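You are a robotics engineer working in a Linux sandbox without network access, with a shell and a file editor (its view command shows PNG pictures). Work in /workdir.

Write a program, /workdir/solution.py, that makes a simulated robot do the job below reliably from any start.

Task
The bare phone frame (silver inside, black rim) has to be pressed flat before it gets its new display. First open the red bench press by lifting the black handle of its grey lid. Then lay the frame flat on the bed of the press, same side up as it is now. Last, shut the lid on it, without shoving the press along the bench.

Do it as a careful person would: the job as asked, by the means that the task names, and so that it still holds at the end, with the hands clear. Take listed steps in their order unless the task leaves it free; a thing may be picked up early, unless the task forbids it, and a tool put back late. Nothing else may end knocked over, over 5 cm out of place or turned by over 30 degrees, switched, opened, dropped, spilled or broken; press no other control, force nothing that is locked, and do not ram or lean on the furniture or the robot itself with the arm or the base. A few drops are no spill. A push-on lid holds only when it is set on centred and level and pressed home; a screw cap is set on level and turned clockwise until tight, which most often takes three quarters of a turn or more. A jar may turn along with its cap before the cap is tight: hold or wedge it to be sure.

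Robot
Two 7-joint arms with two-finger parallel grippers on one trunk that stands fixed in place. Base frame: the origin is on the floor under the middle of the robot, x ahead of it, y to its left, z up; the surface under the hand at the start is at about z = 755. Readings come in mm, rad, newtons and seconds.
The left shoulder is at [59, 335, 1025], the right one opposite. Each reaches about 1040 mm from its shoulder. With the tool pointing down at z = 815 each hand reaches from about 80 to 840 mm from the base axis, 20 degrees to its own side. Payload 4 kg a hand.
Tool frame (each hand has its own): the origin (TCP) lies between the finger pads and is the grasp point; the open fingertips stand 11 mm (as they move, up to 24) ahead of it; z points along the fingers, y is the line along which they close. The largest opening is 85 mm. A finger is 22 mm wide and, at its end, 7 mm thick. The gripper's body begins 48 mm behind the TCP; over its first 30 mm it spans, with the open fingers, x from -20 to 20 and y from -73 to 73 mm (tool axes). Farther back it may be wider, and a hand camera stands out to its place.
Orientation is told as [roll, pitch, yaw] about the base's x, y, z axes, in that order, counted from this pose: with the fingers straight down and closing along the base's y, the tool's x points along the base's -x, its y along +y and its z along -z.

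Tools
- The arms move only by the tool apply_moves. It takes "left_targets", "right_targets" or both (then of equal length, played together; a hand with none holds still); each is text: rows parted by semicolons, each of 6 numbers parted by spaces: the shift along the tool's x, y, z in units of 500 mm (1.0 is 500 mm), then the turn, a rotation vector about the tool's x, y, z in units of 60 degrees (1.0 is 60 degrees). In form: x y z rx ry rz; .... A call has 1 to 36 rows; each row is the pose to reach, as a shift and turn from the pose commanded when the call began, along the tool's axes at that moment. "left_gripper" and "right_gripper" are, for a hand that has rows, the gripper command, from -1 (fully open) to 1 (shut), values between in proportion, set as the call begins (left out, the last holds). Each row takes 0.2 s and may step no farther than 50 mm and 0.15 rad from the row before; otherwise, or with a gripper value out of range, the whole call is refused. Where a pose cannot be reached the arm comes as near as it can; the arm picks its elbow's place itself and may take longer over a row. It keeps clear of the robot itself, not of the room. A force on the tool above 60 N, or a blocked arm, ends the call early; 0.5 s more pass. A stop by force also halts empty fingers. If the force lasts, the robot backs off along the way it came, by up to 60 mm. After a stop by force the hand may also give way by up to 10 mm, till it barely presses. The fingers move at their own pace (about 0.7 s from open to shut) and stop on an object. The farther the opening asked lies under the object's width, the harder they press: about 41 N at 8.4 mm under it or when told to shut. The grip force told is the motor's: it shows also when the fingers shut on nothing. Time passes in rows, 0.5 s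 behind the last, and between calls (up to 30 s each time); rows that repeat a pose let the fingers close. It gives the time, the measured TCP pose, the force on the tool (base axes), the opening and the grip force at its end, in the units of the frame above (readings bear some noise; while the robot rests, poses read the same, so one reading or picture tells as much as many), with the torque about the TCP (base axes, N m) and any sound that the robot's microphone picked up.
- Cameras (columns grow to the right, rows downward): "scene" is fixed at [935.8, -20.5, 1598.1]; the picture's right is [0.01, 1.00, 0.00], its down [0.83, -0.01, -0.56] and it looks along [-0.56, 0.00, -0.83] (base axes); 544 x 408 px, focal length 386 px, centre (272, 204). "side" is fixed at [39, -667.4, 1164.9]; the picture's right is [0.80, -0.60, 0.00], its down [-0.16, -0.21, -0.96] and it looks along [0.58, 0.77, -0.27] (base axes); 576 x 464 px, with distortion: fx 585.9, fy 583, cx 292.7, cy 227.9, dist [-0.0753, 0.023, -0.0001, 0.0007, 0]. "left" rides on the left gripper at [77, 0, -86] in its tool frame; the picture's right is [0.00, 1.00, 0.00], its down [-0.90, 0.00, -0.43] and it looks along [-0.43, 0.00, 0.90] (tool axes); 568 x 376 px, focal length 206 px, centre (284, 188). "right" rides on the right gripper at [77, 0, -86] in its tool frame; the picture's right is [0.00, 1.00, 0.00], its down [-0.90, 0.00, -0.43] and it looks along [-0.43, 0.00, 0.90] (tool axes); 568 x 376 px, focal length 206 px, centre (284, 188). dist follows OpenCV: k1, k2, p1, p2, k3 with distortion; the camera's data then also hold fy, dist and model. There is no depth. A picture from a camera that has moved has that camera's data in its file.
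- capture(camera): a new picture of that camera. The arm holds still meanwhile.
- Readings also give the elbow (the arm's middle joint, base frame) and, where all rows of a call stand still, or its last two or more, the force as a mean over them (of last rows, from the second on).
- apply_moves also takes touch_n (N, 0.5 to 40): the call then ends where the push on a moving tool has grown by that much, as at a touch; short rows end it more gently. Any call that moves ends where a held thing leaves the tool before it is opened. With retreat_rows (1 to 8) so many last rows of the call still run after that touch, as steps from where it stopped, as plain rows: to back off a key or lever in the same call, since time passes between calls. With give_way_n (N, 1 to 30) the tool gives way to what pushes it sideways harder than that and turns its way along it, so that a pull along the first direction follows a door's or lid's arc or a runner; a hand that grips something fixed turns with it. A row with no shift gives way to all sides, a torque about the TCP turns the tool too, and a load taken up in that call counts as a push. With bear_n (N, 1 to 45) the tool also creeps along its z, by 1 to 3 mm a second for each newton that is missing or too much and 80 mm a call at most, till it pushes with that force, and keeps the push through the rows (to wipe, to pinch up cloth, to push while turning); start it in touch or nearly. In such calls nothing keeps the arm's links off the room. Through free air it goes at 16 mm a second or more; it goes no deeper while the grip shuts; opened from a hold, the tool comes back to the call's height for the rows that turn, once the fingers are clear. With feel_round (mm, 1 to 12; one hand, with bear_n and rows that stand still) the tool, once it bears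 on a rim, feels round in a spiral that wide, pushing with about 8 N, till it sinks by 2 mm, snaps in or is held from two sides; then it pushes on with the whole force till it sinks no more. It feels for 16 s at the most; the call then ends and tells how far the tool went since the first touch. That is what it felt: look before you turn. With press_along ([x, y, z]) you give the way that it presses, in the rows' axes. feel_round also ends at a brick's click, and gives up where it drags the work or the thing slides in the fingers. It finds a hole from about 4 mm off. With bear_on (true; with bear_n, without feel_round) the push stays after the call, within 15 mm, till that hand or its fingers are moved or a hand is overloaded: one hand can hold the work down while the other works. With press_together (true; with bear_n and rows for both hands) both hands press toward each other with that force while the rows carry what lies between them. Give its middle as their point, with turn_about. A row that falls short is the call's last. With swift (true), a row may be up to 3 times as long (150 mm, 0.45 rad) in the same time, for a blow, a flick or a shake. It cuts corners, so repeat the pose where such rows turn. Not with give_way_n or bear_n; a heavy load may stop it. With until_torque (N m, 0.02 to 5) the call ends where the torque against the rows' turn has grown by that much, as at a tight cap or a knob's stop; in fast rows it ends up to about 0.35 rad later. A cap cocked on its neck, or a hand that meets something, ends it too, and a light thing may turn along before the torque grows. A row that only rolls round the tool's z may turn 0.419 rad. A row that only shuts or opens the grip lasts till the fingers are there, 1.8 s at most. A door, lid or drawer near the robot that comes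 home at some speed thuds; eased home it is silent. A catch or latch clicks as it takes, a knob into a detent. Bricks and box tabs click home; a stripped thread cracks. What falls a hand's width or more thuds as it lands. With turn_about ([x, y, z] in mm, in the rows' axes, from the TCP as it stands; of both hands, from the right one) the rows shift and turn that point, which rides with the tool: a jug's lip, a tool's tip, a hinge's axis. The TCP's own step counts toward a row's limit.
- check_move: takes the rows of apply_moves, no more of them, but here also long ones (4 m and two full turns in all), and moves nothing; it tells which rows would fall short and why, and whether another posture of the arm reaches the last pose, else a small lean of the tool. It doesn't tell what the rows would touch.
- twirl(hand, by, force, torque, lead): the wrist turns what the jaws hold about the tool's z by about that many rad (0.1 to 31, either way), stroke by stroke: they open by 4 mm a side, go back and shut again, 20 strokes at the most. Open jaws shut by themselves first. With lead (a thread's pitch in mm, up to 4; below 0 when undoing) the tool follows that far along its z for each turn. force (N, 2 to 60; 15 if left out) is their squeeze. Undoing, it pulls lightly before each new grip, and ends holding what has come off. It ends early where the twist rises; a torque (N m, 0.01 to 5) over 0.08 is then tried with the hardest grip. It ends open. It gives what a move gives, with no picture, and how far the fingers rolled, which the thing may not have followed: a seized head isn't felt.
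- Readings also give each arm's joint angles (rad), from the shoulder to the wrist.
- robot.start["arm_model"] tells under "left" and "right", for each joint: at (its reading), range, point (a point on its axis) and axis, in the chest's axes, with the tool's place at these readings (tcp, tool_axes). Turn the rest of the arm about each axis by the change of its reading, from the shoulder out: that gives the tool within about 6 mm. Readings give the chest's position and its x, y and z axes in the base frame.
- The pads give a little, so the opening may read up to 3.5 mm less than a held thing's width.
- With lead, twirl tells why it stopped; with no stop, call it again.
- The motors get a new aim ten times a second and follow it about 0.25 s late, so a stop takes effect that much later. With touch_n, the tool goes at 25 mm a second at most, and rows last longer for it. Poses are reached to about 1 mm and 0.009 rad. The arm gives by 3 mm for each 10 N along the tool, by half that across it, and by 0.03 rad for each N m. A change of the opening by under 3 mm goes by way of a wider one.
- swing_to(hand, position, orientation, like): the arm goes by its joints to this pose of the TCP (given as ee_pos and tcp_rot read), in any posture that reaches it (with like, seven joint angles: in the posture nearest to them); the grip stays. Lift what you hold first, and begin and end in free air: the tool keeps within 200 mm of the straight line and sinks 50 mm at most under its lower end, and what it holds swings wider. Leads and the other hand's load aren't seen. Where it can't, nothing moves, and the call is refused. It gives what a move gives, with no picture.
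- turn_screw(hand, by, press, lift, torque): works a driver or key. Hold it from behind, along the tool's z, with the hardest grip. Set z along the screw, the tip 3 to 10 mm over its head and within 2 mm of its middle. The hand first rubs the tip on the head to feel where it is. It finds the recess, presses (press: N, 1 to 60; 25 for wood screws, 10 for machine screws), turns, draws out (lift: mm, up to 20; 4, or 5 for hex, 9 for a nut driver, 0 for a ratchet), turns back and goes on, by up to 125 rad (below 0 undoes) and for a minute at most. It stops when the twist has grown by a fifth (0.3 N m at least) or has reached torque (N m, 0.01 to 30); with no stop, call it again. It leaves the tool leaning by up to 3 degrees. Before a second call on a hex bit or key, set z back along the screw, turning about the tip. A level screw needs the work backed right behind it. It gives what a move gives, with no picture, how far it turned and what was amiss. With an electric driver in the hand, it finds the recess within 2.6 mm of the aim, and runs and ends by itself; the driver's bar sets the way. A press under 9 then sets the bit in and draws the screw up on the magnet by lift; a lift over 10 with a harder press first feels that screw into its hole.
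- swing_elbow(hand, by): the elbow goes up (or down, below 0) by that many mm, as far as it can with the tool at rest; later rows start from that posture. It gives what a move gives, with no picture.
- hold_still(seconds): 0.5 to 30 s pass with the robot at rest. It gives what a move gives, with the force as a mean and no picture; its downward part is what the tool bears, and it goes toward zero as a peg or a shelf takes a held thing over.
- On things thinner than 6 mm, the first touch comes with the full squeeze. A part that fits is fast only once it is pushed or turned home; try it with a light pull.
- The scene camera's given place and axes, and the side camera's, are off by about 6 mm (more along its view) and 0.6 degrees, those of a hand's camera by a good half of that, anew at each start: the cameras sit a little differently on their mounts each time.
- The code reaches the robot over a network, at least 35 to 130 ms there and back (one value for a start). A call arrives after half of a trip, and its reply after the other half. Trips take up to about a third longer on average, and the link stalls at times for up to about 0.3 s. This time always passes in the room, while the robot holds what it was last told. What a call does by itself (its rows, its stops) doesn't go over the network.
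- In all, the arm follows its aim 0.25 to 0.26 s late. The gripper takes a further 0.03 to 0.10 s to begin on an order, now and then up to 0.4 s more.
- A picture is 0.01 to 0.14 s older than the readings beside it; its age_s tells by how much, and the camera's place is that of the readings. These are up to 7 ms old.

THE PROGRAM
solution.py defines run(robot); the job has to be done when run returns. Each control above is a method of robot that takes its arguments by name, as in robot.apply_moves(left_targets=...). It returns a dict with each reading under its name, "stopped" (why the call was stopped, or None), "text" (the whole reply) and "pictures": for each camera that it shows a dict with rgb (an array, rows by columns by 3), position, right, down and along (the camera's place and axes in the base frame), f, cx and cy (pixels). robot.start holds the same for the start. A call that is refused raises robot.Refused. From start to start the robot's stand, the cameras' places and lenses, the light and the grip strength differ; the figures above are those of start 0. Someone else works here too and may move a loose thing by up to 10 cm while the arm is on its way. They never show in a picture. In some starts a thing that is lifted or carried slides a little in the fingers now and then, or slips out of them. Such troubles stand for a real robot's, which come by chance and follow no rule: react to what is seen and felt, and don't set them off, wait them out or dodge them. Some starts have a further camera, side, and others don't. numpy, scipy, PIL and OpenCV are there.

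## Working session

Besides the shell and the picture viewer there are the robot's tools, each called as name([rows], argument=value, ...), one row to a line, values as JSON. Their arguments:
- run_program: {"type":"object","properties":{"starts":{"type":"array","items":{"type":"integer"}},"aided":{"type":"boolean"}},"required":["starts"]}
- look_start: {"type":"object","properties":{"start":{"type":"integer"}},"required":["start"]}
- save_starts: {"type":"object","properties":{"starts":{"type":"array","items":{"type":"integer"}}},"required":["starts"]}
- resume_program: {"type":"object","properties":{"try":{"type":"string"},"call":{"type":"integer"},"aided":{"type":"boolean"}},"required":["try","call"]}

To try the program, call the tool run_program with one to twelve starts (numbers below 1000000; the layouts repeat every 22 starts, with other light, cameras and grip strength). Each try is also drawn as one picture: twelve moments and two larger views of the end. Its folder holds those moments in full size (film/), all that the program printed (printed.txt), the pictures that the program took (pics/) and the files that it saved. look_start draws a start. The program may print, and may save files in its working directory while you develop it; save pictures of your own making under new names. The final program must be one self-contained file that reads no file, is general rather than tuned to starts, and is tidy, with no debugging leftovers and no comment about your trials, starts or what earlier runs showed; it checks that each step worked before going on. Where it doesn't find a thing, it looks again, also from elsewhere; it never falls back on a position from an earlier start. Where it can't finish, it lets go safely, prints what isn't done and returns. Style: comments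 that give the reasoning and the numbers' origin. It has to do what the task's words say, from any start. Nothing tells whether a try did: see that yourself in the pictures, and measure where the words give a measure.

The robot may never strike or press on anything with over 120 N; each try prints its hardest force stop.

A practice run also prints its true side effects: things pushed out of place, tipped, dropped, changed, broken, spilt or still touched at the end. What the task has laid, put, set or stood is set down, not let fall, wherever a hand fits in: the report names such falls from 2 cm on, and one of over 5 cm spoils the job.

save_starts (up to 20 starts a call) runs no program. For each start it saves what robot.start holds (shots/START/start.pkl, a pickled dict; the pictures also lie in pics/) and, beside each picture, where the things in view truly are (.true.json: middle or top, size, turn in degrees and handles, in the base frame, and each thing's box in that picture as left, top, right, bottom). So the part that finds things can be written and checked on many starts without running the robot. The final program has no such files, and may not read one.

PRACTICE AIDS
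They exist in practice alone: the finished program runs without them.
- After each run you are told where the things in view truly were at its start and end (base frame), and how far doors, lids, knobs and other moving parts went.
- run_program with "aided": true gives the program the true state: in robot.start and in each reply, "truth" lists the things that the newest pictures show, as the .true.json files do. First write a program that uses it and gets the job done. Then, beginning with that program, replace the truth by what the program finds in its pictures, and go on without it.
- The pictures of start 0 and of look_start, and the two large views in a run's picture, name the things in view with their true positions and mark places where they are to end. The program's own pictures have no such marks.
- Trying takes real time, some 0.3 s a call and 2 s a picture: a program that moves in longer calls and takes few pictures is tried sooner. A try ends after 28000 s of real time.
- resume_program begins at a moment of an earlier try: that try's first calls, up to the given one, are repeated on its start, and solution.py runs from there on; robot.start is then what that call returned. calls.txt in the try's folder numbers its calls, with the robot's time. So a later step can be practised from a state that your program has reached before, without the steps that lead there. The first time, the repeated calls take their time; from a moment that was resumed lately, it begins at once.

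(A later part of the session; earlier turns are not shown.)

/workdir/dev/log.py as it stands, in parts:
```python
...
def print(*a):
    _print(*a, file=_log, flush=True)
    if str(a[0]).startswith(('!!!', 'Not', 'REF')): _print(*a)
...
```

run_program(starts=[655,251,2114,2058], aided=true)

```text
start 655: the program ran to its end; ended at 192 s after 103 calls; force stops 0; side effects: none; picture: runs/027_start655/film.png
truly, at the start (base frame, mm): press lid middle [370.0, 10.0, 790.0], turned to -4.0 degrees (shut 0.0, open 110.0); phone frame middle [695.0, 21.0, 795.0], turned 90.0 degrees; press bed top [364.0, 10.0, 774.0], turned 90.0 degrees; glue tin middle [525.0, -235.0, 769.0], turned -90.0 degrees; steel screw dish middle [527.0, -150.0, 768.0], turned 90.0 degrees; spray head middle [751.0, -204.0, 884.0], turned 128.0 degrees; steel tweezers middle [523.0, 110.0, 763.0], turned 86.0 degrees; tweezer arm middle [526.0, 99.0, 763.0], turned to -0.0 degrees (shut 0.0, open 4.0); spray trigger middle [765.0, -222.0, 952.0], turned to -0.0 degrees (shut 0.0, open 22.0); bonding press middle [363.0, 10.0, 777.0], turned -90.0 degrees; blue glue brush middle [505.0, -18.0, 763.0], turned 92.0 degrees; tape roll middle [662.0, -205.0, 770.0], turned 90.0 degrees; glass cleaner bottle middle [740.0, -190.0, 856.0], turned 128.0 degrees; small black battery middle [667.0, -150.0, 762.0], turned 82.0 degrees; laptop lid middle [729.0, 68.0, 788.0], turned to -0.0 degrees (shut 0.0, open 130.0); plain paper sheet middle [758.0, 164.0, 761.0]
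truly, at the end (base frame, mm): press lid middle [369.0, 10.0, 793.0], turned to -0.3 degrees (shut 0.0, open 110.0); phone frame middle [365.0, 10.0, 778.0], turned 90.0 degrees; press bed top [364.0, 10.0, 774.0], turned 90.0 degrees; bonding press middle [363.0, 10.0, 777.0], turned -90.0 degrees; steel tweezers middle [523.0, 110.0, 763.0], turned 86.0 degrees; tweezer arm middle [526.0, 99.0, 763.0], turned to -0.0 degrees (shut 0.0, open 4.0); blue glue brush middle [505.0, -18.0, 763.0], turned 92.0 degrees; steel screw dish middle [527.0, -150.0, 768.0], turned 90.0 degrees; wireless charging pad middle [530.0, -550.0, 770.0], turned -90.0 degrees; glue tin middle [525.0, -235.0, 769.0], turned -90.0 degrees; laptop lid middle [729.0, 68.0, 788.0], turned to -0.0 degrees (shut 0.0, open 130.0); grey laptop middle [729.0, 68.0, 771.0], turned 85.0 degrees; test button middle [500.0, -660.0, 775.0], slid to -0.0 (shut 0.0, open 2.0); small black battery middle [667.0, -150.0, 762.0], turned 82.0 degrees; spray head middle [751.0, -204.0, 884.0], turned 128.0 degrees
truly, parts that move: press lid turns from 0 (shut) to 110 (open) degrees: -4 at the start, -4 to 110 on the way, -0.3 at the end; tweezer arm turns from 0 (shut) to 4 (open) degrees: -0 at the start, -0 to -0 on the way, -0 at the end; spray trigger turns from 0 (shut) to 22 (open) degrees: -0 at the start, -0 to -0 on the way, -0 at the end; laptop lid turns from 0 (shut) to 130 (open) degrees: -0 at the start, -0 to -0 on the way, -0 at the end; test button slides from 0 (shut) to 2 (open) mm: -0 at the start, -0 to -0 on the way, -0 at the end; new phone display flex cable turns from 0 (shut) to 170 (open) degrees: -0 at the start, -0 to -0 on the way, -0 at the end
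!!! SWING 10.1 [429.9, 180.1, 1114.9] [0.002, 0.0, -0.002] [-0.016, 0.244, -0.531, 1.393, 0.124, 1.539, 2.637] None time: 10.1 / left_ee_pos: [429.9, 180.1, 1114.9] / left_tcp_rot: [0.002, 0.0, -0.002] / left_force: [0.7, 0.2, -1.2] / left_wrist_torque: [-0.01, 0.01, -0.01] / left_width: 85.6 / left_grip_force: 0.2 / left_joint 
!!! TROUBLE the frame slipped out or met something

start 251: the program ran to its end; ended at 154 s after 82 calls; force stops 0; side effects: none; picture: runs/027_start251/film.png
truly, at the start (base frame, mm): press lid middle [420.0, 10.0, 790.0], turned to -4.0 degrees (shut 0.0, open 110.0); phone frame middle [745.0, 20.0, 795.0], turned 90.0 degrees; press bed top [414.0, 10.0, 774.0], turned 90.0 degrees; glue tin middle [575.0, -235.0, 769.0], turned -90.0 degrees; steel screw dish middle [577.0, -150.0, 768.0], turned 90.0 degrees; spray head middle [801.0, -205.0, 884.0], turned 128.0 degrees; blue glue brush middle [555.0, -19.0, 763.0], turned 92.0 degrees; tape roll middle [712.0, -205.0, 770.0], turned 90.0 degrees; bonding press middle [413.0, 10.0, 777.0], turned -90.0 degrees; glass cleaner bottle middle [790.0, -190.0, 856.0], turned 128.0 degrees; small black battery middle [717.0, -150.0, 762.0], turned 82.0 degrees; steel tweezers middle [573.0, 110.0, 763.0], turned 86.0 degrees; tweezer arm middle [576.0, 99.0, 763.0], turned to -0.0 degrees (shut 0.0, open 4.0); white usb adapter middle [812.0, -240.0, 763.0], turned 90.0 degrees; yellow screen guard pack middle [847.0, -182.0, 761.0], turned 88.0 degrees; laptop lid middle [779.0, 67.0, 788.0], turned to -0.0 degrees (shut 0.0, open 130.0)
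truly, at the end (base frame, mm): press lid middle [419.0, 10.0, 793.0], turned to -0.3 degrees (shut 0.0, open 110.0); phone frame middle [415.0, 12.0, 778.0], turned 90.0 degrees; press bed top [414.0, 10.0, 774.0], turned 90.0 degrees; bonding press middle [413.0, 10.0, 777.0], turned -90.0 degrees; steel tweezers middle [573.0, 110.0, 763.0], turned 86.0 degrees; tweezer arm middle [576.0, 99.0, 763.0], turned to -0.0 degrees (shut 0.0, open 4.0); blue glue brush middle [555.0, -19.0, 763.0], turned 92.0 degrees; steel screw dish middle [577.0, -150.0, 768.0], turned 90.0 degrees; wireless charging pad middle [580.0, -550.0, 770.0], turned -90.0 degrees; laptop lid middle [779.0, 67.0, 788.0], turned to -0.0 degrees (shut 0.0, open 130.0); glue tin middle [575.0, -235.0, 769.0], turned -90.0 degrees; grey laptop middle [779.0, 67.0, 771.0], turned 85.0 degrees; small black battery middle [717.0, -150.0, 762.0], turned 82.0 degrees; test button middle [550.0, -660.0, 775.0], slid to -0.0 (shut 0.0, open 2.0); spray head middle [801.0, -205.0, 884.0], turned 128.0 degrees
truly, parts that move: press lid turns from 0 (shut) to 110 (open) degrees: -4 at the start, -4 to 110 on the way, -0.3 at the end; tweezer arm turns from 0 (shut) to 4 (open) degrees: -0 at the start, -0 to -0 on the way, -0 at the end; laptop lid turns from 0 (shut) to 130 (open) degrees: -0 at the start, -0 to -0 on the way, -0 at the end; test button slides from 0 (shut) to 2 (open) mm: -0 at the start, -0 to -0 on the way, -0 at the end; new phone display flex cable turns from 0 (shut) to 170 (open) degrees: -0 at the start, -0 to -0 on the way, -0 at the end

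start 2114: the program ran to its end; ended at 158 s after 84 calls; force stops 0; side effects: none; picture: runs/027_start2114/film.png
truly, at the start (base frame, mm): press lid middle [370.0, 10.0, 790.0], turned to -4.0 degrees (shut 0.0, open 110.0); phone frame middle [695.0, 21.0, 795.0], turned 90.0 degrees; press bed top [364.0, 10.0, 774.0], turned 90.0 degrees; steel tweezers middle [523.0, 110.0, 763.0], turned 86.0 degrees; tweezer arm middle [526.0, 99.0, 763.0], turned to -0.0 degrees (shut 0.0, open 4.0); glue tin middle [525.0, -235.0, 769.0], turned -90.0 degrees; steel screw dish middle [527.0, -150.0, 768.0], turned 90.0 degrees; spray head middle [751.0, -204.0, 884.0], turned 128.0 degrees; spray trigger middle [765.0, -222.0, 952.0], turned to -0.0 degrees (shut 0.0, open 22.0); blue glue brush middle [505.0, -18.0, 763.0], turned 92.0 degrees; bonding press middle [363.0, 10.0, 777.0], turned -90.0 degrees; tape roll middle [662.0, -205.0, 770.0], turned 90.0 degrees; laptop lid middle [729.0, 68.0, 788.0], turned to -0.0 degrees (shut 0.0, open 130.0); plain paper sheet middle [758.0, 164.0, 761.0]; glass cleaner bottle middle [740.0, -190.0, 856.0], turned 128.0 degrees; small black battery middle [667.0, -150.0, 762.0], turned 82.0 degrees
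truly, at the end (base frame, mm): press lid middle [369.0, 10.0, 793.0], turned to -0.3 degrees (shut 0.0, open 110.0); phone frame middle [366.0, 10.0, 778.0], turned 90.0 degrees; press bed top [364.0, 10.0, 774.0], turned 90.0 degrees; bonding press middle [363.0, 10.0, 777.0], turned -90.0 degrees; steel tweezers middle [523.0, 110.0, 763.0], turned 86.0 degrees; tweezer arm middle [526.0, 99.0, 763.0], turned to -0.0 degrees (shut 0.0, open 4.0); blue glue brush middle [505.0, -18.0, 763.0], turned 92.0 degrees; steel screw dish middle [527.0, -150.0, 768.0], turned 90.0 degrees; wireless charging pad middle [530.0, -550.0, 770.0], turned -90.0 degrees; glue tin middle [525.0, -235.0, 769.0], turned -90.0 degrees; laptop lid middle [729.0, 68.0, 788.0], turned to -0.0 degrees (shut 0.0, open 130.0); grey laptop middle [729.0, 68.0, 771.0], turned 85.0 degrees; test button middle [500.0, -660.0, 775.0], slid to -0.0 (shut 0.0, open 2.0); small black battery middle [667.0, -150.0, 762.0], turned 82.0 degrees; spray head middle [751.0, -204.0, 884.0], turned 128.0 degrees
truly, parts that move: press lid turns from 0 (shut) to 110 (open) degrees: -4 at the start, -4 to 110 on the way, -0.3 at the end; tweezer arm turns from 0 (shut) to 4 (open) degrees: -0 at the start, -0 to -0 on the way, -0 at the end; spray trigger turns from 0 (shut) to 22 (open) degrees: -0 at the start, -0 to -0 on the way, -0 at the end; laptop lid turns from 0 (shut) to 130 (open) degrees: -0 at the start, -0 to -0 on the way, -0 at the end; test button slides from 0 (shut) to 2 (open) mm: -0 at the start, -0 to -0 on the way, -0 at the end
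!!! SWING 10.4 [429.7, 179.7, 1115.2] [0.007, -0.002, -0.002] [-0.007, 0.243, -0.525, 1.393, 0.127, 1.539, 2.634] None time: 10.4 / left_ee_pos: [429.7, 179.7, 1115.2] / left_tcp_rot: [0.007, -0.002, -0.002] / left_force: [-0.9, 0.1, -0.8] / left_wrist_torque: [-0.01, -0.03, 0.05] / left_width: 85.3 / left_grip_force: 0.0 / left_jo

start 2058: the program ran to its end; ended at 241 s after 136 calls; force stops 0; side effects: none; picture: runs/027_start2058/film.png
truly, at the start (base frame, mm): press lid middle [370.0, -40.0, 790.0], turned to -4.0 degrees (shut 0.0, open 110.0); phone frame middle [695.0, -30.0, 795.0], turned 90.0 degrees; press bed top [364.0, -40.0, 774.0], turned 90.0 degrees; steel tweezers middle [523.0, 60.0, 763.0], turned 86.0 degrees; tweezer arm middle [526.0, 49.0, 763.0], turned to -0.0 degrees (shut 0.0, open 4.0); glue tin middle [525.0, -285.0, 769.0], turned -90.0 degrees; steel screw dish middle [527.0, -200.0, 768.0], turned 90.0 degrees; spray head middle [751.0, -255.0, 884.0], turned 128.0 degrees; bonding press middle [363.0, -40.0, 777.0], turned -90.0 degrees; blue glue brush middle [505.0, -69.0, 763.0], turned 92.0 degrees; spray trigger middle [765.0, -272.0, 952.0], turned to -0.0 degrees (shut 0.0, open 22.0); tape roll middle [662.0, -255.0, 770.0], turned 90.0 degrees; glass cleaner bottle middle [740.0, -240.0, 856.0], turned 128.0 degrees; small black battery middle [667.0, -200.0, 762.0], turned 82.0 degrees
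truly, at the end (base frame, mm): press lid middle [369.0, -40.0, 793.0], turned to -0.3 degrees (shut 0.0, open 110.0); phone frame middle [364.0, -41.0, 778.0], turned 90.0 degrees; press bed top [364.0, -40.0, 774.0], turned 90.0 degrees; bonding press middle [363.0, -40.0, 777.0], turned -90.0 degrees; steel tweezers middle [523.0, 60.0, 763.0], turned 86.0 degrees; tweezer arm middle [526.0, 49.0, 763.0], turned to -0.0 degrees (shut 0.0, open 4.0); blue glue brush middle [505.0, -69.0, 763.0], turned 92.0 degrees; steel screw dish middle [527.0, -200.0, 768.0], turned 90.0 degrees; glue tin middle [525.0, -285.0, 769.0], turned -90.0 degrees; wireless charging pad middle [530.0, -600.0, 770.0], turned -90.0 degrees; laptop lid middle [729.0, 17.0, 788.0], turned to -0.0 degrees (shut 0.0, open 130.0); grey laptop middle [729.0, 17.0, 771.0], turned 85.0 degrees; spray head middle [751.0, -255.0, 884.0], turned 128.0 degrees; spray trigger middle [765.0, -272.0, 952.0], turned to -0.0 degrees (shut 0.0, open 22.0); small black battery middle [667.0, -200.0, 762.0], turned 82.0 degrees
truly, parts that move: press lid turns from 0 (shut) to 110 (open) degrees: -4 at the start, -4 to 110 on the way, -0.3 at the end; tweezer arm turns from 0 (shut) to 4 (open) degrees: -0 at the start, -0 to -0 on the way, -0 at the end; spray trigger turns from 0 (shut) to 22 (open) degrees: -0 at the start, -0 to -0 on the way, -0 at the end; laptop lid turns from 0 (shut) to 130 (open) degrees: -0 at the start, -0 to -0 on the way, -0 at the end
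!!! TROUBLE the frame slipped out or met something
!!! TROUBLE the frame slipped out or met something
!!! TROUBLE the frame slipped out or met something
```

run_program(starts=[2099,2098,2092,2115,35,2014,25], aided=true)

```text
start 2099: the program ran to its end; ended at 157 s after 82 calls; force stops 0; side effects: none; picture: runs/028_start2099/film.png
truly, at the start (base frame, mm): press lid middle [420.0, 10.0, 790.0], turned to -4.0 degrees (shut 0.0, open 110.0); phone frame middle [745.0, 21.0, 795.0], turned 90.0 degrees; press bed top [414.0, 10.0, 774.0], turned 90.0 degrees; steel screw dish middle [577.0, -150.0, 768.0], turned 90.0 degrees; glue tin middle [575.0, -235.0, 769.0], turned -90.0 degrees; bonding press middle [413.0, 10.0, 777.0], turned -90.0 degrees; steel tweezers middle [573.0, 110.0, 763.0], turned 86.0 degrees; tweezer arm middle [576.0, 99.0, 763.0], turned to -0.0 degrees (shut 0.0, open 4.0); spray head middle [801.0, -204.0, 884.0], turned 128.0 degrees; blue glue brush middle [555.0, -18.0, 763.0], turned 92.0 degrees; spray trigger middle [815.0, -222.0, 952.0], turned to -0.0 degrees (shut 0.0, open 22.0); tape roll middle [712.0, -205.0, 770.0], turned 90.0 degrees
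truly, at the end (base frame, mm): press lid middle [419.0, 10.0, 793.0], turned to -0.3 degrees (shut 0.0, open 110.0); phone frame middle [415.0, 11.0, 778.0], turned 90.0 degrees; press bed top [414.0, 10.0, 774.0], turned 90.0 degrees; bonding press middle [413.0, 10.0, 777.0], turned -90.0 degrees; steel tweezers middle [573.0, 110.0, 763.0], turned 86.0 degrees; tweezer arm middle [576.0, 99.0, 763.0], turned to -0.0 degrees (shut 0.0, open 4.0); blue glue brush middle [555.0, -18.0, 763.0], turned 92.0 degrees; steel screw dish middle [577.0, -150.0, 768.0], turned 90.0 degrees; wireless charging pad middle [580.0, -550.0, 770.0], turned -90.0 degrees; laptop lid middle [779.0, 68.0, 788.0], turned to -0.0 degrees (shut 0.0, open 130.0); grey laptop middle [779.0, 68.0, 771.0], turned 85.0 degrees; glue tin middle [575.0, -235.0, 769.0], turned -90.0 degrees; small black battery middle [717.0, -150.0, 762.0], turned 82.0 degrees; test button middle [550.0, -660.0, 775.0], slid to -0.0 (shut 0.0, open 2.0); spray head middle [801.0, -204.0, 884.0], turned 128.0 degrees
truly, parts that move: press lid turns from 0 (shut) to 110 (open) degrees: -4 at the start, -4 to 110 on the way, -0.3 at the end; tweezer arm turns from 0 (shut) to 4 (open) degrees: -0 at the start, -0 to -0 on the way, -0 at the end; spray trigger turns from 0 (shut) to 22 (open) degrees: -0 at the start, -0 to -0 on the way, -0 at the end; test button slides from 0 (shut) to 2 (open) mm: -0 at the start, -0 to -0 on the way, -0 at the end; laptop lid turns from 0 (shut) to 130 (open) degrees: -0 at the start, -0 to -0 on the way, -0 at the end; new phone display flex cable turns from 0 (shut) to 170 (open) degrees: -0 at the start, -0 to -0 on the way, -0 at the end

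start 2098: the program ran to its end; ended at 150 s after 82 calls; force stops 0; side effects: none; picture: runs/028_start2098/film.png
truly, at the start (base frame, mm): press lid middle [370.0, 10.0, 790.0], turned to -4.0 degrees (shut 0.0, open 110.0); phone frame middle [695.0, 20.0, 795.0], turned 90.0 degrees; press bed top [364.0, 10.0, 774.0], turned 90.0 degrees; steel tweezers middle [523.0, 110.0, 763.0], turned 86.0 degrees; tweezer arm middle [526.0, 99.0, 763.0], turned to -0.0 degrees (shut 0.0, open 4.0); spray head middle [751.0, -205.0, 884.0], turned 128.0 degrees; glue tin middle [525.0, -235.0, 769.0], turned -90.0 degrees; steel screw dish middle [527.0, -150.0, 768.0], turned 90.0 degrees; spray trigger middle [765.0, -222.0, 952.0], turned to -0.0 degrees (shut 0.0, open 22.0); blue glue brush middle [505.0, -19.0, 763.0], turned 92.0 degrees; bonding press middle [363.0, 10.0, 777.0], turned -90.0 degrees; laptop lid middle [729.0, 67.0, 788.0], turned to -0.0 degrees (shut 0.0, open 130.0); plain paper sheet middle [758.0, 163.0, 761.0]; tape roll middle [662.0, -205.0, 770.0], turned 90.0 degrees; glass cleaner bottle middle [740.0, -190.0, 856.0], turned 128.0 degrees; grey laptop middle [729.0, 67.0, 771.0], turned 85.0 degrees
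truly, at the end (base frame, mm): press lid middle [369.0, 10.0, 793.0], turned to -0.3 degrees (shut 0.0, open 110.0); phone frame middle [365.0, 11.0, 778.0], turned 90.0 degrees; press bed top [364.0, 10.0, 774.0], turned 90.0 degrees; bonding press middle [363.0, 10.0, 777.0], turned -90.0 degrees; steel tweezers middle [523.0, 110.0, 763.0], turned 86.0 degrees; tweezer arm middle [526.0, 99.0, 763.0], turned to -0.0 degrees (shut 0.0, open 4.0); blue glue brush middle [505.0, -19.0, 763.0], turned 92.0 degrees; steel screw dish middle [527.0, -150.0, 768.0], turned 90.0 degrees; wireless charging pad middle [530.0, -550.0, 770.0], turned -90.0 degrees; glue tin middle [525.0, -235.0, 769.0], turned -90.0 degrees; laptop lid middle [729.0, 67.0, 788.0], turned to -0.0 degrees (shut 0.0, open 130.0); test button middle [500.0, -660.0, 775.0], slid to -0.0 (shut 0.0, open 2.0); grey laptop middle [729.0, 67.0, 771.0], turned 85.0 degrees; small black battery middle [667.0, -150.0, 762.0], turned 82.0 degrees; spray head middle [751.0, -205.0, 884.0], turned 128.0 degrees
truly, parts that move: press lid turns from 0 (shut) to 110 (open) degrees: -4 at the start, -4 to 110 on the way, -0.3 at the end; tweezer arm turns from 0 (shut) to 4 (open) degrees: -0 at the start, -0 to -0 on the way, -0 at the end; spray trigger turns from 0 (shut) to 22 (open) degrees: -0 at the start, -0 to -0 on the way, -0 at the end; laptop lid turns from 0 (shut) to 130 (open) degrees: -0 at the start, -0 to -0 on the way, -0 at the end; test button slides from 0 (shut) to 2 (open) mm: -0 at the start, -0 to -0 on the way, -0 at the end; new phone display flex cable turns from 0 (shut) to 170 (open) degrees: -0 at the start, -0 to -0 on the way, -0 at the end

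start 2092: the program ran to its end; ended at 156 s after 82 calls; force stops 0; side effects: none; picture: runs/028_start2092/film.png
truly, at the start (base frame, mm): press lid middle [370.0, 10.0, 790.0], turned to -4.0 degrees (shut 0.0, open 110.0); phone frame middle [695.0, 21.0, 795.0], turned 90.0 degrees; press bed top [364.0, 10.0, 774.0], turned 90.0 degrees; steel screw dish middle [527.0, -150.0, 768.0], turned 90.0 degrees; steel tweezers middle [523.0, 110.0, 763.0], turned 86.0 degrees; tweezer arm middle [526.0, 99.0, 763.0], turned to -0.0 degrees (shut 0.0, open 4.0); spray head middle [751.0, -204.0, 884.0], turned 128.0 degrees; glue tin middle [525.0, -235.0, 769.0], turned -90.0 degrees; blue glue brush middle [505.0, -18.0, 763.0], turned 92.0 degrees; bonding press middle [363.0, 10.0, 777.0], turned -90.0 degrees; spray trigger middle [765.0, -222.0, 952.0], turned to -0.0 degrees (shut 0.0, open 22.0); tape roll middle [662.0, -205.0, 770.0], turned 90.0 degrees; small black battery middle [667.0, -150.0, 762.0], turned 82.0 degrees; glass cleaner bottle middle [740.0, -190.0, 856.0], turned 128.0 degrees; laptop lid middle [729.0, 68.0, 788.0], turned to -0.0 degrees (shut 0.0, open 130.0); plain paper sheet middle [758.0, 164.0, 761.0]
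truly, at the end (base frame, mm): press lid middle [369.0, 10.0, 793.0], turned to -0.3 degrees (shut 0.0, open 110.0); phone frame middle [364.0, 11.0, 778.0], turned 90.0 degrees; press bed top [364.0, 10.0, 774.0], turned 90.0 degrees; bonding press middle [363.0, 10.0, 777.0], turned -90.0 degrees; steel tweezers middle [523.0, 110.0, 763.0], turned 86.0 degrees; tweezer arm middle [526.0, 99.0, 763.0], turned to -0.0 degrees (shut 0.0, open 4.0); blue glue brush middle [505.0, -18.0, 763.0], turned 92.0 degrees; steel screw dish middle [527.0, -150.0, 768.0], turned 90.0 degrees; wireless charging pad middle [530.0, -550.0, 770.0], turned -90.0 degrees; glue tin middle [525.0, -235.0, 769.0], turned -90.0 degrees; laptop lid middle [729.0, 68.0, 788.0], turned to -0.0 degrees (shut 0.0, open 130.0); grey laptop middle [729.0, 68.0, 771.0], turned 85.0 degrees; test button middle [500.0, -660.0, 775.0], slid to -0.0 (shut 0.0, open 2.0); small black battery middle [667.0, -150.0, 762.0], turned 82.0 degrees; spray head middle [751.0, -204.0, 884.0], turned 128.0 degrees
truly, parts that move: press lid turns from 0 (shut) to 110 (open) degrees: -4 at the start, -4 to 110 on the way, -0.3 at the end; tweezer arm turns from 0 (shut) to 4 (open) degrees: -0 at the start, -0 to -0 on the way, -0 at the end; spray trigger turns from 0 (shut) to 22 (open) degrees: -0 at the start, -0 to -0 on the way, -0 at the end; laptop lid turns from 0 (shut) to 130 (open) degrees: -0 at the start, -0 to -0 on the way, -0 at the end; test button slides from 0 (shut) to 2 (open) mm: -0 at the start, -0 to -0 on the way, -0 at the end; new phone display flex cable turns from 0 (shut) to 170 (open) degrees: -0 at the start, -0 to -0 on the way, -0 at the end

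start 2115: the program ran to its end; ended at 149 s after 82 calls; force stops 0; side effects: none; picture: runs/028_start2115/film.png
truly, at the start (base frame, mm): press lid middle [420.0, 10.0, 790.0], turned to -4.0 degrees (shut 0.0, open 110.0); phone frame middle [745.0, 21.0, 795.0], turned 90.0 degrees; press bed top [414.0, 10.0, 774.0], turned 90.0 degrees; glue tin middle [575.0, -235.0, 769.0], turned -90.0 degrees; spray head middle [801.0, -204.0, 884.0], turned 128.0 degrees; steel screw dish middle [577.0, -150.0, 768.0], turned 90.0 degrees; spray trigger middle [815.0, -222.0, 952.0], turned to -0.0 degrees (shut 0.0, open 22.0); tape roll middle [712.0, -205.0, 770.0], turned 90.0 degrees; glass cleaner bottle middle [790.0, -190.0, 856.0], turned 128.0 degrees; small black battery middle [717.0, -150.0, 762.0], turned 82.0 degrees; steel tweezers middle [573.0, 110.0, 763.0], turned 86.0 degrees; tweezer arm middle [576.0, 99.0, 763.0], turned to -0.0 degrees (shut 0.0, open 4.0); blue glue brush middle [555.0, -18.0, 763.0], turned 92.0 degrees; bonding press middle [413.0, 10.0, 777.0], turned -90.0 degrees; wireless charging pad middle [580.0, -550.0, 770.0], turned -90.0 degrees; white usb adapter middle [812.0, -240.0, 763.0], turned 90.0 degrees
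truly, at the end (base frame, mm): press lid middle [419.0, 10.0, 793.0], turned to -0.3 degrees (shut 0.0, open 110.0); phone frame middle [416.0, 10.0, 778.0], turned 90.0 degrees; press bed top [414.0, 10.0, 774.0], turned 90.0 degrees; bonding press middle [413.0, 10.0, 777.0], turned -90.0 degrees; steel tweezers middle [573.0, 110.0, 763.0], turned 86.0 degrees; tweezer arm middle [576.0, 99.0, 763.0], turned to -0.0 degrees (shut 0.0, open 4.0); blue glue brush middle [555.0, -18.0, 763.0], turned 92.0 degrees; steel screw dish middle [577.0, -150.0, 768.0], turned 90.0 degrees; wireless charging pad middle [580.0, -550.0, 770.0], turned -90.0 degrees; laptop lid middle [779.0, 68.0, 788.0], turned to -0.0 degrees (shut 0.0, open 130.0); grey laptop middle [779.0, 68.0, 771.0], turned 85.0 degrees; glue tin middle [575.0, -235.0, 769.0], turned -90.0 degrees; small black battery middle [717.0, -150.0, 762.0], turned 82.0 degrees; test button middle [550.0, -660.0, 775.0], slid to -0.0 (shut 0.0, open 2.0); spray head middle [801.0, -204.0, 884.0], turned 128.0 degrees
truly, parts that move: press lid turns from 0 (shut) to 110 (open) degrees: -4 at the start, -4 to 110 on the way, -0.3 at the end; spray trigger turns from 0 (shut) to 22 (open) degrees: -0 at the start, -0 to -0 on the way, -0 at the end; tweezer arm turns from 0 (shut) to 4 (open) degrees: -0 at the start, -0 to -0 on the way, -0 at the end; test button slides from 0 (shut) to 2 (open) mm: -0 at the start, -0 to -0 on the way, -0 at the end; laptop lid turns from 0 (shut) to 130 (open) degrees: -0 at the start, -0 to -0 on the way, -0 at the end; new phone display flex cable turns from 0 (shut) to 170 (open) degrees: -0 at the start, -0 to -0 on the way, -0 at the end

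start 35: the program ran to its end; ended at 178 s after 99 calls; force stops 0; side effects: none; picture: runs/028_start35/film.png
truly, at the start (base frame, mm): press lid middle [370.0, 10.0, 790.0], turned to -4.0 degrees (shut 0.0, open 110.0); phone frame middle [695.0, 20.0, 795.0], turned 90.0 degrees; press bed top [364.0, 10.0, 774.0], turned 90.0 degrees; spray head middle [751.0, -205.0, 884.0], turned 128.0 degrees; spray trigger middle [765.0, -222.0, 952.0], turned to -0.0 degrees (shut 0.0, open 22.0); glue tin middle [525.0, -235.0, 769.0], turned -90.0 degrees; steel screw dish middle [527.0, -150.0, 768.0], turned 90.0 degrees; glass cleaner bottle middle [740.0, -190.0, 856.0], turned 128.0 degrees; tape roll middle [662.0, -205.0, 770.0], turned 90.0 degrees; steel tweezers middle [523.0, 110.0, 763.0], turned 86.0 degrees; tweezer arm middle [526.0, 99.0, 763.0], turned to -0.0 degrees (shut 0.0, open 4.0); small black battery middle [667.0, -150.0, 762.0], turned 82.0 degrees; blue glue brush middle [505.0, -19.0, 763.0], turned 92.0 degrees; bonding press middle [363.0, 10.0, 777.0], turned -90.0 degrees; white usb adapter middle [762.0, -240.0, 763.0], turned 90.0 degrees; laptop lid middle [729.0, 67.0, 788.0], turned to -0.0 degrees (shut 0.0, open 130.0)
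truly, at the end (base frame, mm): press lid middle [369.0, 10.0, 793.0], turned to -0.3 degrees (shut 0.0, open 110.0); phone frame middle [365.0, 10.0, 778.0], turned 90.0 degrees; press bed top [364.0, 10.0, 774.0], turned 90.0 degrees; bonding press middle [363.0, 10.0, 777.0], turned -90.0 degrees; steel tweezers middle [523.0, 110.0, 763.0], turned 86.0 degrees; tweezer arm middle [526.0, 99.0, 763.0], turned to -0.0 degrees (shut 0.0, open 4.0); blue glue brush middle [505.0, -19.0, 763.0], turned 92.0 degrees; steel screw dish middle [527.0, -150.0, 768.0], turned 90.0 degrees; wireless charging pad middle [530.0, -550.0, 770.0], turned -90.0 degrees; glue tin middle [525.0, -235.0, 769.0], turned -90.0 degrees; laptop lid middle [729.0, 67.0, 788.0], turned to -0.0 degrees (shut 0.0, open 130.0); grey laptop middle [729.0, 67.0, 771.0], turned 85.0 degrees; test button middle [500.0, -660.0, 775.0], slid to -0.0 (shut 0.0, open 2.0); small black battery middle [667.0, -150.0, 762.0], turned 82.0 degrees; spray head middle [751.0, -205.0, 884.0], turned 128.0 degrees
truly, parts that move: press lid turns from 0 (shut) to 110 (open) degrees: -4 at the start, -4 to 110 on the way, -0.3 at the end; spray trigger turns from 0 (shut) to 22 (open) degrees: -0 at the start, -0 to -0 on the way, -0 at the end; tweezer arm turns from 0 (shut) to 4 (open) degrees: -0 at the start, -0 to -0 on the way, -0 at the end; laptop lid turns from 0 (shut) to 130 (open) degrees: -0 at the start, -0 to -0 on the way, -0 at the end; test button slides from 0 (shut) to 2 (open) mm: -0 at the start, -0 to -0 on the way, -0 at the end
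!!! TROUBLE the frame slipped out or met something

start 2014: the program ran to its end; ended at 161 s after 86 calls; force stops 0; side effects: none; picture: runs/028_start2014/film.png
truly, at the start (base frame, mm): press lid middle [370.0, -40.0, 790.0], turned to -4.0 degrees (shut 0.0, open 110.0); phone frame middle [695.0, -29.0, 795.0], turned 90.0 degrees; press bed top [364.0, -40.0, 774.0], turned 90.0 degrees; steel tweezers middle [523.0, 60.0, 763.0], turned 86.0 degrees; tweezer arm middle [526.0, 49.0, 763.0], turned to -0.0 degrees (shut 0.0, open 4.0); spray head middle [751.0, -254.0, 884.0], turned 128.0 degrees; glue tin middle [525.0, -285.0, 769.0], turned -90.0 degrees; spray trigger middle [765.0, -272.0, 952.0], turned to -0.0 degrees (shut 0.0, open 22.0); steel screw dish middle [527.0, -200.0, 768.0], turned 90.0 degrees; blue glue brush middle [505.0, -68.0, 763.0], turned 92.0 degrees; laptop lid middle [729.0, 18.0, 788.0], turned to -0.0 degrees (shut 0.0, open 130.0); plain paper sheet middle [758.0, 114.0, 761.0]; bonding press middle [363.0, -40.0, 777.0], turned -90.0 degrees; grey laptop middle [729.0, 18.0, 771.0], turned 85.0 degrees; ruled sheet middle [774.0, 107.0, 760.0]; tape roll middle [662.0, -255.0, 770.0], turned 90.0 degrees
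truly, at the end (base frame, mm): press lid middle [369.0, -40.0, 793.0], turned to -0.3 degrees (shut 0.0, open 110.0); phone frame middle [364.0, -40.0, 778.0], turned 90.0 degrees; press bed top [364.0, -40.0, 774.0], turned 90.0 degrees; bonding press middle [363.0, -40.0, 777.0], turned -90.0 degrees; steel tweezers middle [523.0, 60.0, 763.0], turned 86.0 degrees; tweezer arm middle [526.0, 49.0, 763.0], turned to -0.0 degrees (shut 0.0, open 4.0); blue glue brush middle [505.0, -68.0, 763.0], turned 92.0 degrees; steel screw dish middle [527.0, -200.0, 768.0], turned 90.0 degrees; glue tin middle [525.0, -285.0, 769.0], turned -90.0 degrees; wireless charging pad middle [530.0, -600.0, 770.0], turned -90.0 degrees; laptop lid middle [729.0, 18.0, 788.0], turned to -0.0 degrees (shut 0.0, open 130.0); grey laptop middle [729.0, 18.0, 771.0], turned 85.0 degrees; spray head middle [751.0, -254.0, 884.0], turned 128.0 degrees; spray trigger middle [765.0, -272.0, 952.0], turned to -0.0 degrees (shut 0.0, open 22.0); small black battery middle [667.0, -200.0, 762.0], turned 82.0 degrees
truly, parts that move: press lid turns from 0 (shut) to 110 (open) degrees: -4 at the start, -4 to 110 on the way, -0.3 at the end; tweezer arm turns from 0 (shut) to 4 (open) degrees: -0 at the start, -0 to -0 on the way, -0 at the end; spray trigger turns from 0 (shut) to 22 (open) degrees: -0 at the start, -0 to -0 on the way, -0 at the end; laptop lid turns from 0 (shut) to 130 (open) degrees: -0 at the start, -0 to -0 on the way, -0 at the end

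start 25: the program ran to its end; ended at 158 s after 84 calls; force stops 0; side effects: none; picture: runs/028_start25/film.png
truly, at the start (base frame, mm): press lid middle [420.0, 10.0, 790.0], turned to -4.0 degrees (shut 0.0, open 110.0); phone frame middle [745.0, 21.0, 795.0], turned 90.0 degrees; press bed top [414.0, 10.0, 774.0], turned 90.0 degrees; steel tweezers middle [573.0, 110.0, 763.0], turned 86.0 degrees; tweezer arm middle [576.0, 99.0, 763.0], turned to -0.0 degrees (shut 0.0, open 4.0); glue tin middle [575.0, -235.0, 769.0], turned -90.0 degrees; steel screw dish middle [577.0, -150.0, 768.0], turned 90.0 degrees; bonding press middle [413.0, 10.0, 777.0], turned -90.0 degrees; spray head middle [801.0, -204.0, 884.0], turned 128.0 degrees; blue glue brush middle [555.0, -18.0, 763.0], turned 92.0 degrees; spray trigger middle [815.0, -222.0, 952.0], turned to -0.0 degrees (shut 0.0, open 22.0); tape roll middle [712.0, -205.0, 770.0], turned 90.0 degrees
truly, at the end (base frame, mm): press lid middle [419.0, 10.0, 793.0], turned to -0.3 degrees (shut 0.0, open 110.0); phone frame middle [413.0, 8.0, 778.0], turned 90.0 degrees; press bed top [414.0, 10.0, 774.0], turned 90.0 degrees; bonding press middle [413.0, 10.0, 777.0], turned -90.0 degrees; steel tweezers middle [573.0, 110.0, 763.0], turned 86.0 degrees; tweezer arm middle [576.0, 99.0, 763.0], turned to -0.0 degrees (shut 0.0, open 4.0); blue glue brush middle [555.0, -18.0, 763.0], turned 92.0 degrees; steel screw dish middle [577.0, -150.0, 768.0], turned 90.0 degrees; wireless charging pad middle [580.0, -550.0, 770.0], turned -90.0 degrees; laptop lid middle [779.0, 68.0, 788.0], turned to -0.0 degrees (shut 0.0, open 130.0); glue tin middle [575.0, -235.0, 769.0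], turned -90.0 degrees; grey laptop middle [779.0, 68.0, 771.0], turned 85.0 degrees; test button middle [550.0, -660.0, 775.0], slid to -0.0 (shut 0.0, open 2.0); small black battery middle [717.0, -150.0, 762.0], turned 82.0 degrees; spray head middle [801.0, -204.0, 884.0], turned 128.0 degrees
truly, parts that move: press lid turns from 0 (shut) to 110 (open) degrees: -4 at the start, -4 to 110 on the way, -0.3 at the end; tweezer arm turns from 0 (shut) to 4 (open) degrees: -0 at the start, -0 to -0 on the way, -0 at the end; spray trigger turns from 0 (shut) to 22 (open) degrees: -0 at the start, -0 to -0 on the way, -0 at the end; test button slides from 0 (shut) to 2 (open) mm: -0 at the start, -0 to -0 on the way, -0 at the end; laptop lid turns from 0 (shut) to 130 (open) degrees: -0 at the start, -0 to -0 on the way, -0 at the end
!!! SWING 10.2 [430.4, 180.4, 1114.9] [-0.004, 0.002, -0.002] [-0.009, 0.243, -0.515, 1.391, 0.115, 1.538, 2.648] None time: 10.2 / left_ee_pos: [430.4, 180.4, 1114.9] / left_tcp_rot: [-0.004, 0.002, -0.002] / left_force: [-0.3, 0.0, -0.6] / left_wrist_torque: [0.0, -0.03, 0.0] / left_width: 85.2 / left_grip_force: 0.0 / left_joint
```

```bash
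cd /workdir; cat > dev/margins.py <<'E'
import re,glob,sys
for f in sorted(glob.glob(f'runs/{sys.argv[1]}*/log.txt')):
    t=open(f).read(); blocks=t.split('   pic ')[1:]; P=[];F=[];extra=0
    for b in blocks:
        p=[float(x) for x in re.findall(r'fit press .* q ([\d.]+)',b)]; fr=[float(x) for x in re.findall(r'fit frame .* q ([\d.]+)',b)]
        if p: P.append(max(p))
        if fr: F.append(max(fr))
    print(f.split('/')[1],'press min %.2f frame min %.2f'%(min(P),min(F)),'troubles',t.count('TROUBLE'),'short',t.count('out of reach'),'heard',re.findall(r"heard[^'\]]*",t), 'stops',len(re.findall('STOP',t)))
E
python3 dev/margins.py 027; ls runs | tail -7; python3 dev/margins.py 028
```

```text
027_start2058 press min 0.70 frame min 0.84 troubles 3 short 0 heard ['heard: thud'] stops 8
027_start2114 press min 0.74 frame min 0.87 troubles 0 short 0 heard ['heard: thud', 'heard: thud'] stops 4
027_start251 press min 0.74 frame min 0.91 troubles 0 short 0 heard ['heard: thud'] stops 3
027_start655 press min 0.73 frame min 0.89 troubles 1 short 0 heard ['heard: thud'] stops 4
028_start2014
028_start2092
028_start2098
028_start2099
028_start2115
028_start25
028_start35
028_start2014 press min 0.71 frame min 0.84 troubles 0 short 0 heard ['heard: thud', 'heard: thud'] stops 3
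028_start2092 press min 0.74 frame min 0.78 troubles 0 short 0 heard [] stops 3
028_start2098 press min 0.73 frame min 0.87 troubles 0 short 0 heard ['heard: thud', 'heard: thud'] stops 4
028_start2099 press min 0.64 frame min 0.74 troubles 0 short 0 heard ['heard: thud', 'heard: thud'] stops 4
028_start2115 press min 0.70 frame min 0.76 troubles 0 short 0 heard ['heard: thud'] stops 3
028_start25 press min 0.71 frame min 0.82 troubles 0 short 0 heard [] stops 3
028_start35 press min 0.75 frame min 0.83 troubles 1 short 0 heard ['heard: thud', 'heard: thud'] stops 6
```

```bash
cd /workdir; grep -h "heard" runs/027*/log.txt runs/028*/log.txt | sed 's/q\[[^]]*\]//' | cut -c1-210; echo; grep -v "sweep" runs/028_start2014/log.txt | sed 's/q\[[^]]*\]//; s/move<travel<travel<//' | cut -c1-170 | sed -n 1,62p
```

```text
  32.7 lead_lid<swing_lid<open_lid                  n12 [335.9 -40.2 844.7] rot[-16.  -0.  90.] F[-5. -1. -6.] w9.6 g18   ['heard: thud']
  40.1 lead_lid<swing_lid<open_lid                  n12 [335.6  10.3 843.2] rot[-16.  -1.  90.] F[-6. -2. -5.] w9.3 g18   ['heard: thud']
 150.9 lead_lid<swing_lid<shut_lid                  n23 [332.4  10.8 834.9] rot[-19.   0.  90.] F[-3.  2. -1.] w9.7 g17  STOP:row 21 (left hand): the force on the tool changed by as much as was asked; the  ['he
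 145.9 lead_lid<swing_lid<shut_lid                  n23 [382.1   9.  835.9] rot[-20.  -0.  90.] F[-0.  3. -2.] w9.7 g13  STOP:row 21 (left hand): the force on the tool changed by as much as was asked; the  ['he
 184.1 lead_lid<swing_lid<shut_lid                  n23 [332.4   9.2 835. ] rot[-20.  -0.  90.] F[ 3. -1. -0.] w9.7 g22  STOP:row 22 (left hand): the force on the tool changed by as much as was asked; the  ['he
  36.2 lead_lid<swing_lid<open_lid                  n12 [335.8 -39.3 843.2] rot[-16.  -0.  90.] F[-5.  3. -5.] w9.6 g28   ['heard: thud']
 153.8 lead_lid<swing_lid<shut_lid                  n23 [332.3 -39.7 835.9] rot[-19.   0.  90.] F[-1.  2. -6.] w9.8 g27  STOP:row 21 (left hand): the force on the tool changed by as much as was asked; the  ['he
  31.3 lead_lid<swing_lid<open_lid                  n11 [335.7  10.6 844.4] rot[-15.  -1.  90.] F[-5. -1. -6.] w9.6 g16   ['heard: thud']
 143.2 lead_lid<swing_lid<shut_lid                  n23 [332.7  11.2 834. ] rot[-20.   0.  90.] F[-2. -1. -1.] w10.0 g16  STOP:row 23 (left hand): the force on the tool changed by as much as was asked; the  ['h
  32.8 lead_lid<swing_lid<open_lid                  n12 [386.1  10.5 843.9] rot[-16.  -0.  90.] F[-4.  0. -7.] w9.8 g8   ['heard: thud']
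 148.8 lead_lid<swing_lid<shut_lid                  n23 [382.1   9.9 836.2] rot[-19.   0.  90.] F[-1.  0. -1.] w9.7 g10  STOP:row 22 (left hand): the force on the tool changed by as much as was asked; the  ['he
  30.8 lead_lid<swing_lid<open_lid                  n12 [385.4   9.5 844.6] rot[-16.  -0.  90.] F[-6. -0. -6.] w9.6 g10   ['heard: thud']
  32.4 lead_lid<swing_lid<open_lid                  n12 [335.6   8.5 843.5] rot[-16.   0.  90.] F[-4. -2. -6.] w9.7 g10   ['heard: thud']
 170.4 lead_lid<swing_lid<shut_lid                  n23 [332.6  11.8 834.7] rot[-19.   0.  90.] F[-3.  1.  2.] w9.7 g9  STOP:row 19 (left hand): the force on the tool changed by as much as was asked; the  ['hea

   1.6 move                                         n4  [ 380.1 -422.  1100.2] rot[ 0. -0.  0.] F[ 0. -0.  0.] w84.9 g0   
   5.1 look_from<wide_views<find n14 [ 539.5  120.3 1085.9] rot[ 0. 25. 90.] F[-0. -0. -0.] w85.2 g0   
   pic v00 left look<look_from<wide_views<find_press<open_li TRUE ([695.0, -29.0, 795.0], 90.0, 0) | ([417.0, -40.0, 792.0], -90.0, -4.0)
      fit press [573.5  -5.2 783. ] yaw -7.7 tilt 0.0 lid 24.0 q 0.28 
      fit press [415.7 -38.5 781. ] yaw -0.1 tilt 0.0 lid -3.0 q 0.74 
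   9.2 look_from<find_press<open n14 [364.  -40.6 933.8] rot[ 0.  0. -0.] F[0. 1. 0.] w85.2 g0   
  10.1 move<approach<travel<travel<look_from<find_p n1  [362.2 -38.  927.4] rot[-0.  0.  0.] F[-0. -0.  0.] w85.2 g0   
   pic v01 left look<look_from<find_press<open_lid TRUE ([695.0, -29.0, 795.0], 90.0, 0) | ([417.0, -40.0, 792.0], -90.0, -4.0)
      fit press [420.9 -37.9 782.9] yaw -0.2 tilt 0.0 lid -4.0 q 0.89 
  11.3 look_from<find_press<open n1  [361.6 -37.5 935.6] rot[-0.  0.  0.] F[ 0. -0.  0.] w85.2 g0   
  14.5 look_from<find_press<open n13 [366.8 -37.3 934.9] rot[ 0. -0. 90.] F[ 0. -0.  0.] w85.2 g0   
  15.4 move<approach<travel<travel<look_from<find_p n1  [367.3 -37.8 929.8] rot[ 0. -0. 90.] F[-0. -1. -0.] w85.2 g0   
   pic v02 left look<look_from<find_press<open_lid TRUE ([695.0, -29.0, 795.0], 90.0, 0) | ([417.0, -40.0, 792.0], -90.0, -4.0)
      fit press [415.4 -35.7 783.4] yaw -0.2 tilt 0.0 lid -4.8 q 0.84 
  16.6 look_from<find_press<open n1  [367.3 -37.6 935.7] rot[ 0. -0. 90.] F[-0.  0. -1.] w85.2 g0   
  18.7 look_from<find_press<open n6  [361.8  70.8 935.6] rot[-1. 40. 89.] F[0. 1. 0.] w85.2 g0   
  21.0 move<approach<travel<travel<look_from<find_p n5  [361.2  69.4 890.3] rot[ 0. 40. 90.] F[-0. -0. -0.] w85.2 g0   
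   pic v03 left look<look_from<find_press<open_lid TRUE ([695.0, -29.0, 795.0], 90.0, 0) | ([417.0, -40.0, 792.0], -90.0, -4.0)
      fit press [415.2 -42.  783. ] yaw -0.1 tilt 0.0 lid -4.9 q 0.79 
      fit press [417.1 -39.2 791.4] yaw 0.2 tilt 0.0 lid -4.1 q 0.84 (array([-2.5,  0. , -9.2]), array([-0. ,  0.2, -0.3]))
  22.5 look_from<see_press<open_ n2  [361.5  69.8 935.2] rot[ 1. 40. 90.] F[-1. -0. -0.] w85.2 g0   
  23.9 look_from<see_press<open_ n3  [398.2  19.5 951.6] rot[ 0. 20. 90.] F[-0.  0. -0.] w85.2 g0   
   pic v04 left look<look_from<see_press<open_lid TRUE ([695.0, -29.0, 795.0], 90.0, 0) | ([417.0, -40.0, 792.0], -90.0, -4.0)
      fit press [416.9 -39.6 791.4] yaw 0.0 tilt 0.0 lid -4.1 q 0.71 
  25.9 swing_lid<open_lid        n5  [319.8 -39.6 934.9] rot[-20.   0.  90.] F[ 0.  0. -0.] w28.4 g0   
  29.6 move<approach<travel<travel<swing_lid<open_l n8  [318.7 -39.5 857.4] rot[-20.  -0.  90.] F[ 0. -0.  0.] w28.4 g0   
  31.4 move<approach<swing_lid<open_lid             n3  [329.9 -39.5 830.4] rot[-20.  -0.  90.] F[ 0. -1.  0.] w28.4 g0   
  33.2 grip<swing_lid<open_lid                      n4  [329.9 -39.4 830.4] rot[-20.  -0.  90.] F[1. 1. 0.] w9.6 g28   
  36.2 lead_lid<swing_lid<open_lid                  n12 [335.8 -39.3 843.2] rot[-16.  -0.  90.] F[-5.  3. -5.] w9.6 g28   ['heard: thud']
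  41.7 lead_lid<swing_lid<open_lid                  n24 [471.7 -39.5 873.8] rot[17.  1. 89.] F[2. 1. 1.] w9.6 g29   
  46.5 lead_lid<swing_lid<open_lid                  n21 [481.8 -39.5 865.1] rot[20.  0. 89.] F[-1.  2.  5.] w9.6 g28   
  48.6 grip<let_go<swing_lid<open_lid               n4  [481.8 -39.5 865.1] rot[20.  0. 89.] F[0. 1. 0.] w28.5 g0   
  50.0 move<let_go<swing_lid<open_lid               n4  [493.3 -40.5 889.8] rot[20.  0. 90.] F[-0. -0. -0.] w28.5 g0   
  51.2 look_from<see_press<open_ n2  [491.5 -40.1 935.3] rot[20.  0. 90.] F[-0. -0.  0.] w28.5 g0   
  52.9 look_from<see_press<open_ n4  [396.1  19.3 952.7] rot[-0. 20. 90.] F[-0.  0. -1.] w85.1 g0   
   pic v05 left look<look_from<see_press<open_lid TRUE ([695.0, -29.0, 795.0], 90.0, 0) | ([417.0, -40.0, 792.0], -90.0, 110.0)
      fit press [417.2 -39.7 791.4] yaw 0.1 tilt 0.0 lid 108.9 q 0.98 
  54.2 look_from<see_press<open_ n1  [398.2  18.1 951.7] rot[ 0. 20. 90.] F[-0.  0. -0.] w85.1 g0   
   pic v06 left look<look_from<see_press<open_lid<lay_frame TRUE ([695.0, -29.0, 795.0], 90.0, 0) | ([417.0, -40.0, 792.0], -90.0, 110.0)
      fit press [417.  -39.5 791.4] yaw 0.0 tilt 0.0 lid 108.9 q 1.00 
  56.6 look_from<wide_views<plac n6  [ 541.   119.7 1081.9] rot[ 0. 25. 90.] F[-0.  0.  0.] w85.1 g0   
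   pic v07 left look<look_from<wide_views<places<find_frame< TRUE ([695.0, -29.0, 795.0], 90.0, 0) | ([417.0, -40.0, 792.0], -90.0, 110.0)
      fit frame [591.7  14.9 810. ] yaw 3.1 tilt 14.3 roll 13.7 q 0.00
      fit frame [692.8 -28.1 799.2] yaw 90.1 tilt 0.5 roll 0.2 q 0.84
  60.2 look_from<find_frame<lay_ n6  [694.   35.5 936.4] rot[-0. 35. 90.] F[1. 0. 0.] w85.1 g0   
  62.8 move<approach<travel<travel<look_from<find_f n5  [693.1  34.  890.1] rot[-0. 35. 90.] F[ 0.  0. -0.] w85.1 g0   
   pic v08 left look<look_from<find_frame<lay_frame TRUE ([695.0, -29.0, 795.0], 90.0, 0) | ([417.0, -40.0, 792.0], None, 110.0)
      fit frame [694.4 -29.  798.2] yaw 90.1 tilt 0.8 roll 0.5 q 1.00
  66.6 move<approach<pick_up<lay_frame              n8  [694.8 -32.  858.2] rot[ 1. 34. 91.] F[ 1. -0.  1.] w80.3 g0   
   pic v09 left look<pick_up<lay_frame TRUE ([695.0, -29.0, 795.0], 90.0, 0) | ([417.0, -40.0, 792.0], None, 110.0)
      fit frame [694.8 -29.1 798.1] yaw 90.1 tilt 0.9 roll 0.8 q 0.96
  69.0 move<approach<pick_up<lay_frame              n4  [694.6 -30.2 823.3] rot[ 1. 35. 91.] F[ 1.  0. -1.] w80.3 g0   
   pic v10 left look<pick_up<lay_frame TRUE ([695.0, -29.0, 795.0], 90.0, 0) | ([417.0, -40.0, 792.0], None, 110.0)
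      fit frame [694.7 -29.2 797.4] yaw 90.0 tilt 0.6 roll 0.6 q 0.96
  70.9 move<approach<pick_up<lay_frame              n1  [696.1 -30.3 820.2] rot[ 1. 35. 90.] F[ 0. -0. -0.] w80.3 g0   
  73.5 move<pick_up<lay_frame                       n9  [695.6 -30.9 808.8] rot[ 1. 35. 91.] F[ 0. -0.  1.] w80.3 g0  STOP:row 9 (left hand): the force on the tool change
  74.3 move<pick_up<lay_frame                       n1  [694.5 -28.3 812.8] rot[ 1. 35. 90.] F[-0. -1.  0.] w80.3 g0   
  76.1 grip<pick_up<lay_frame                       n4  [694.6 -28.4 812.7] rot[ 1. 35. 90.] F[-0. -0.  0.] w70.2 g44   
  77.1 move<carry<bring_to_bed<lay_frame            n2  [694.5 -28.4 820.9] rot[ 1. 35. 90.] F[-0.  0.  0.] w70.2 g44   
   pic v11 left look<carry<bring_to_bed<lay_frame TRUE ([694.0, -30.0, 803.0], 90.0, 0) | ([417.0, -40.0, 792.0], None, 110.0)
      fit frame [694.1 -29.5 805.4] yaw 90.1 tilt 1.3 roll 1.3 q 1.00
  84.1 move<carry<bring_to_bed<lay_frame            n30 [ 338.6 -272.6  808.8] rot[-1. 35. 89.] F[1. 0. 1.] w70.2 g44   
```

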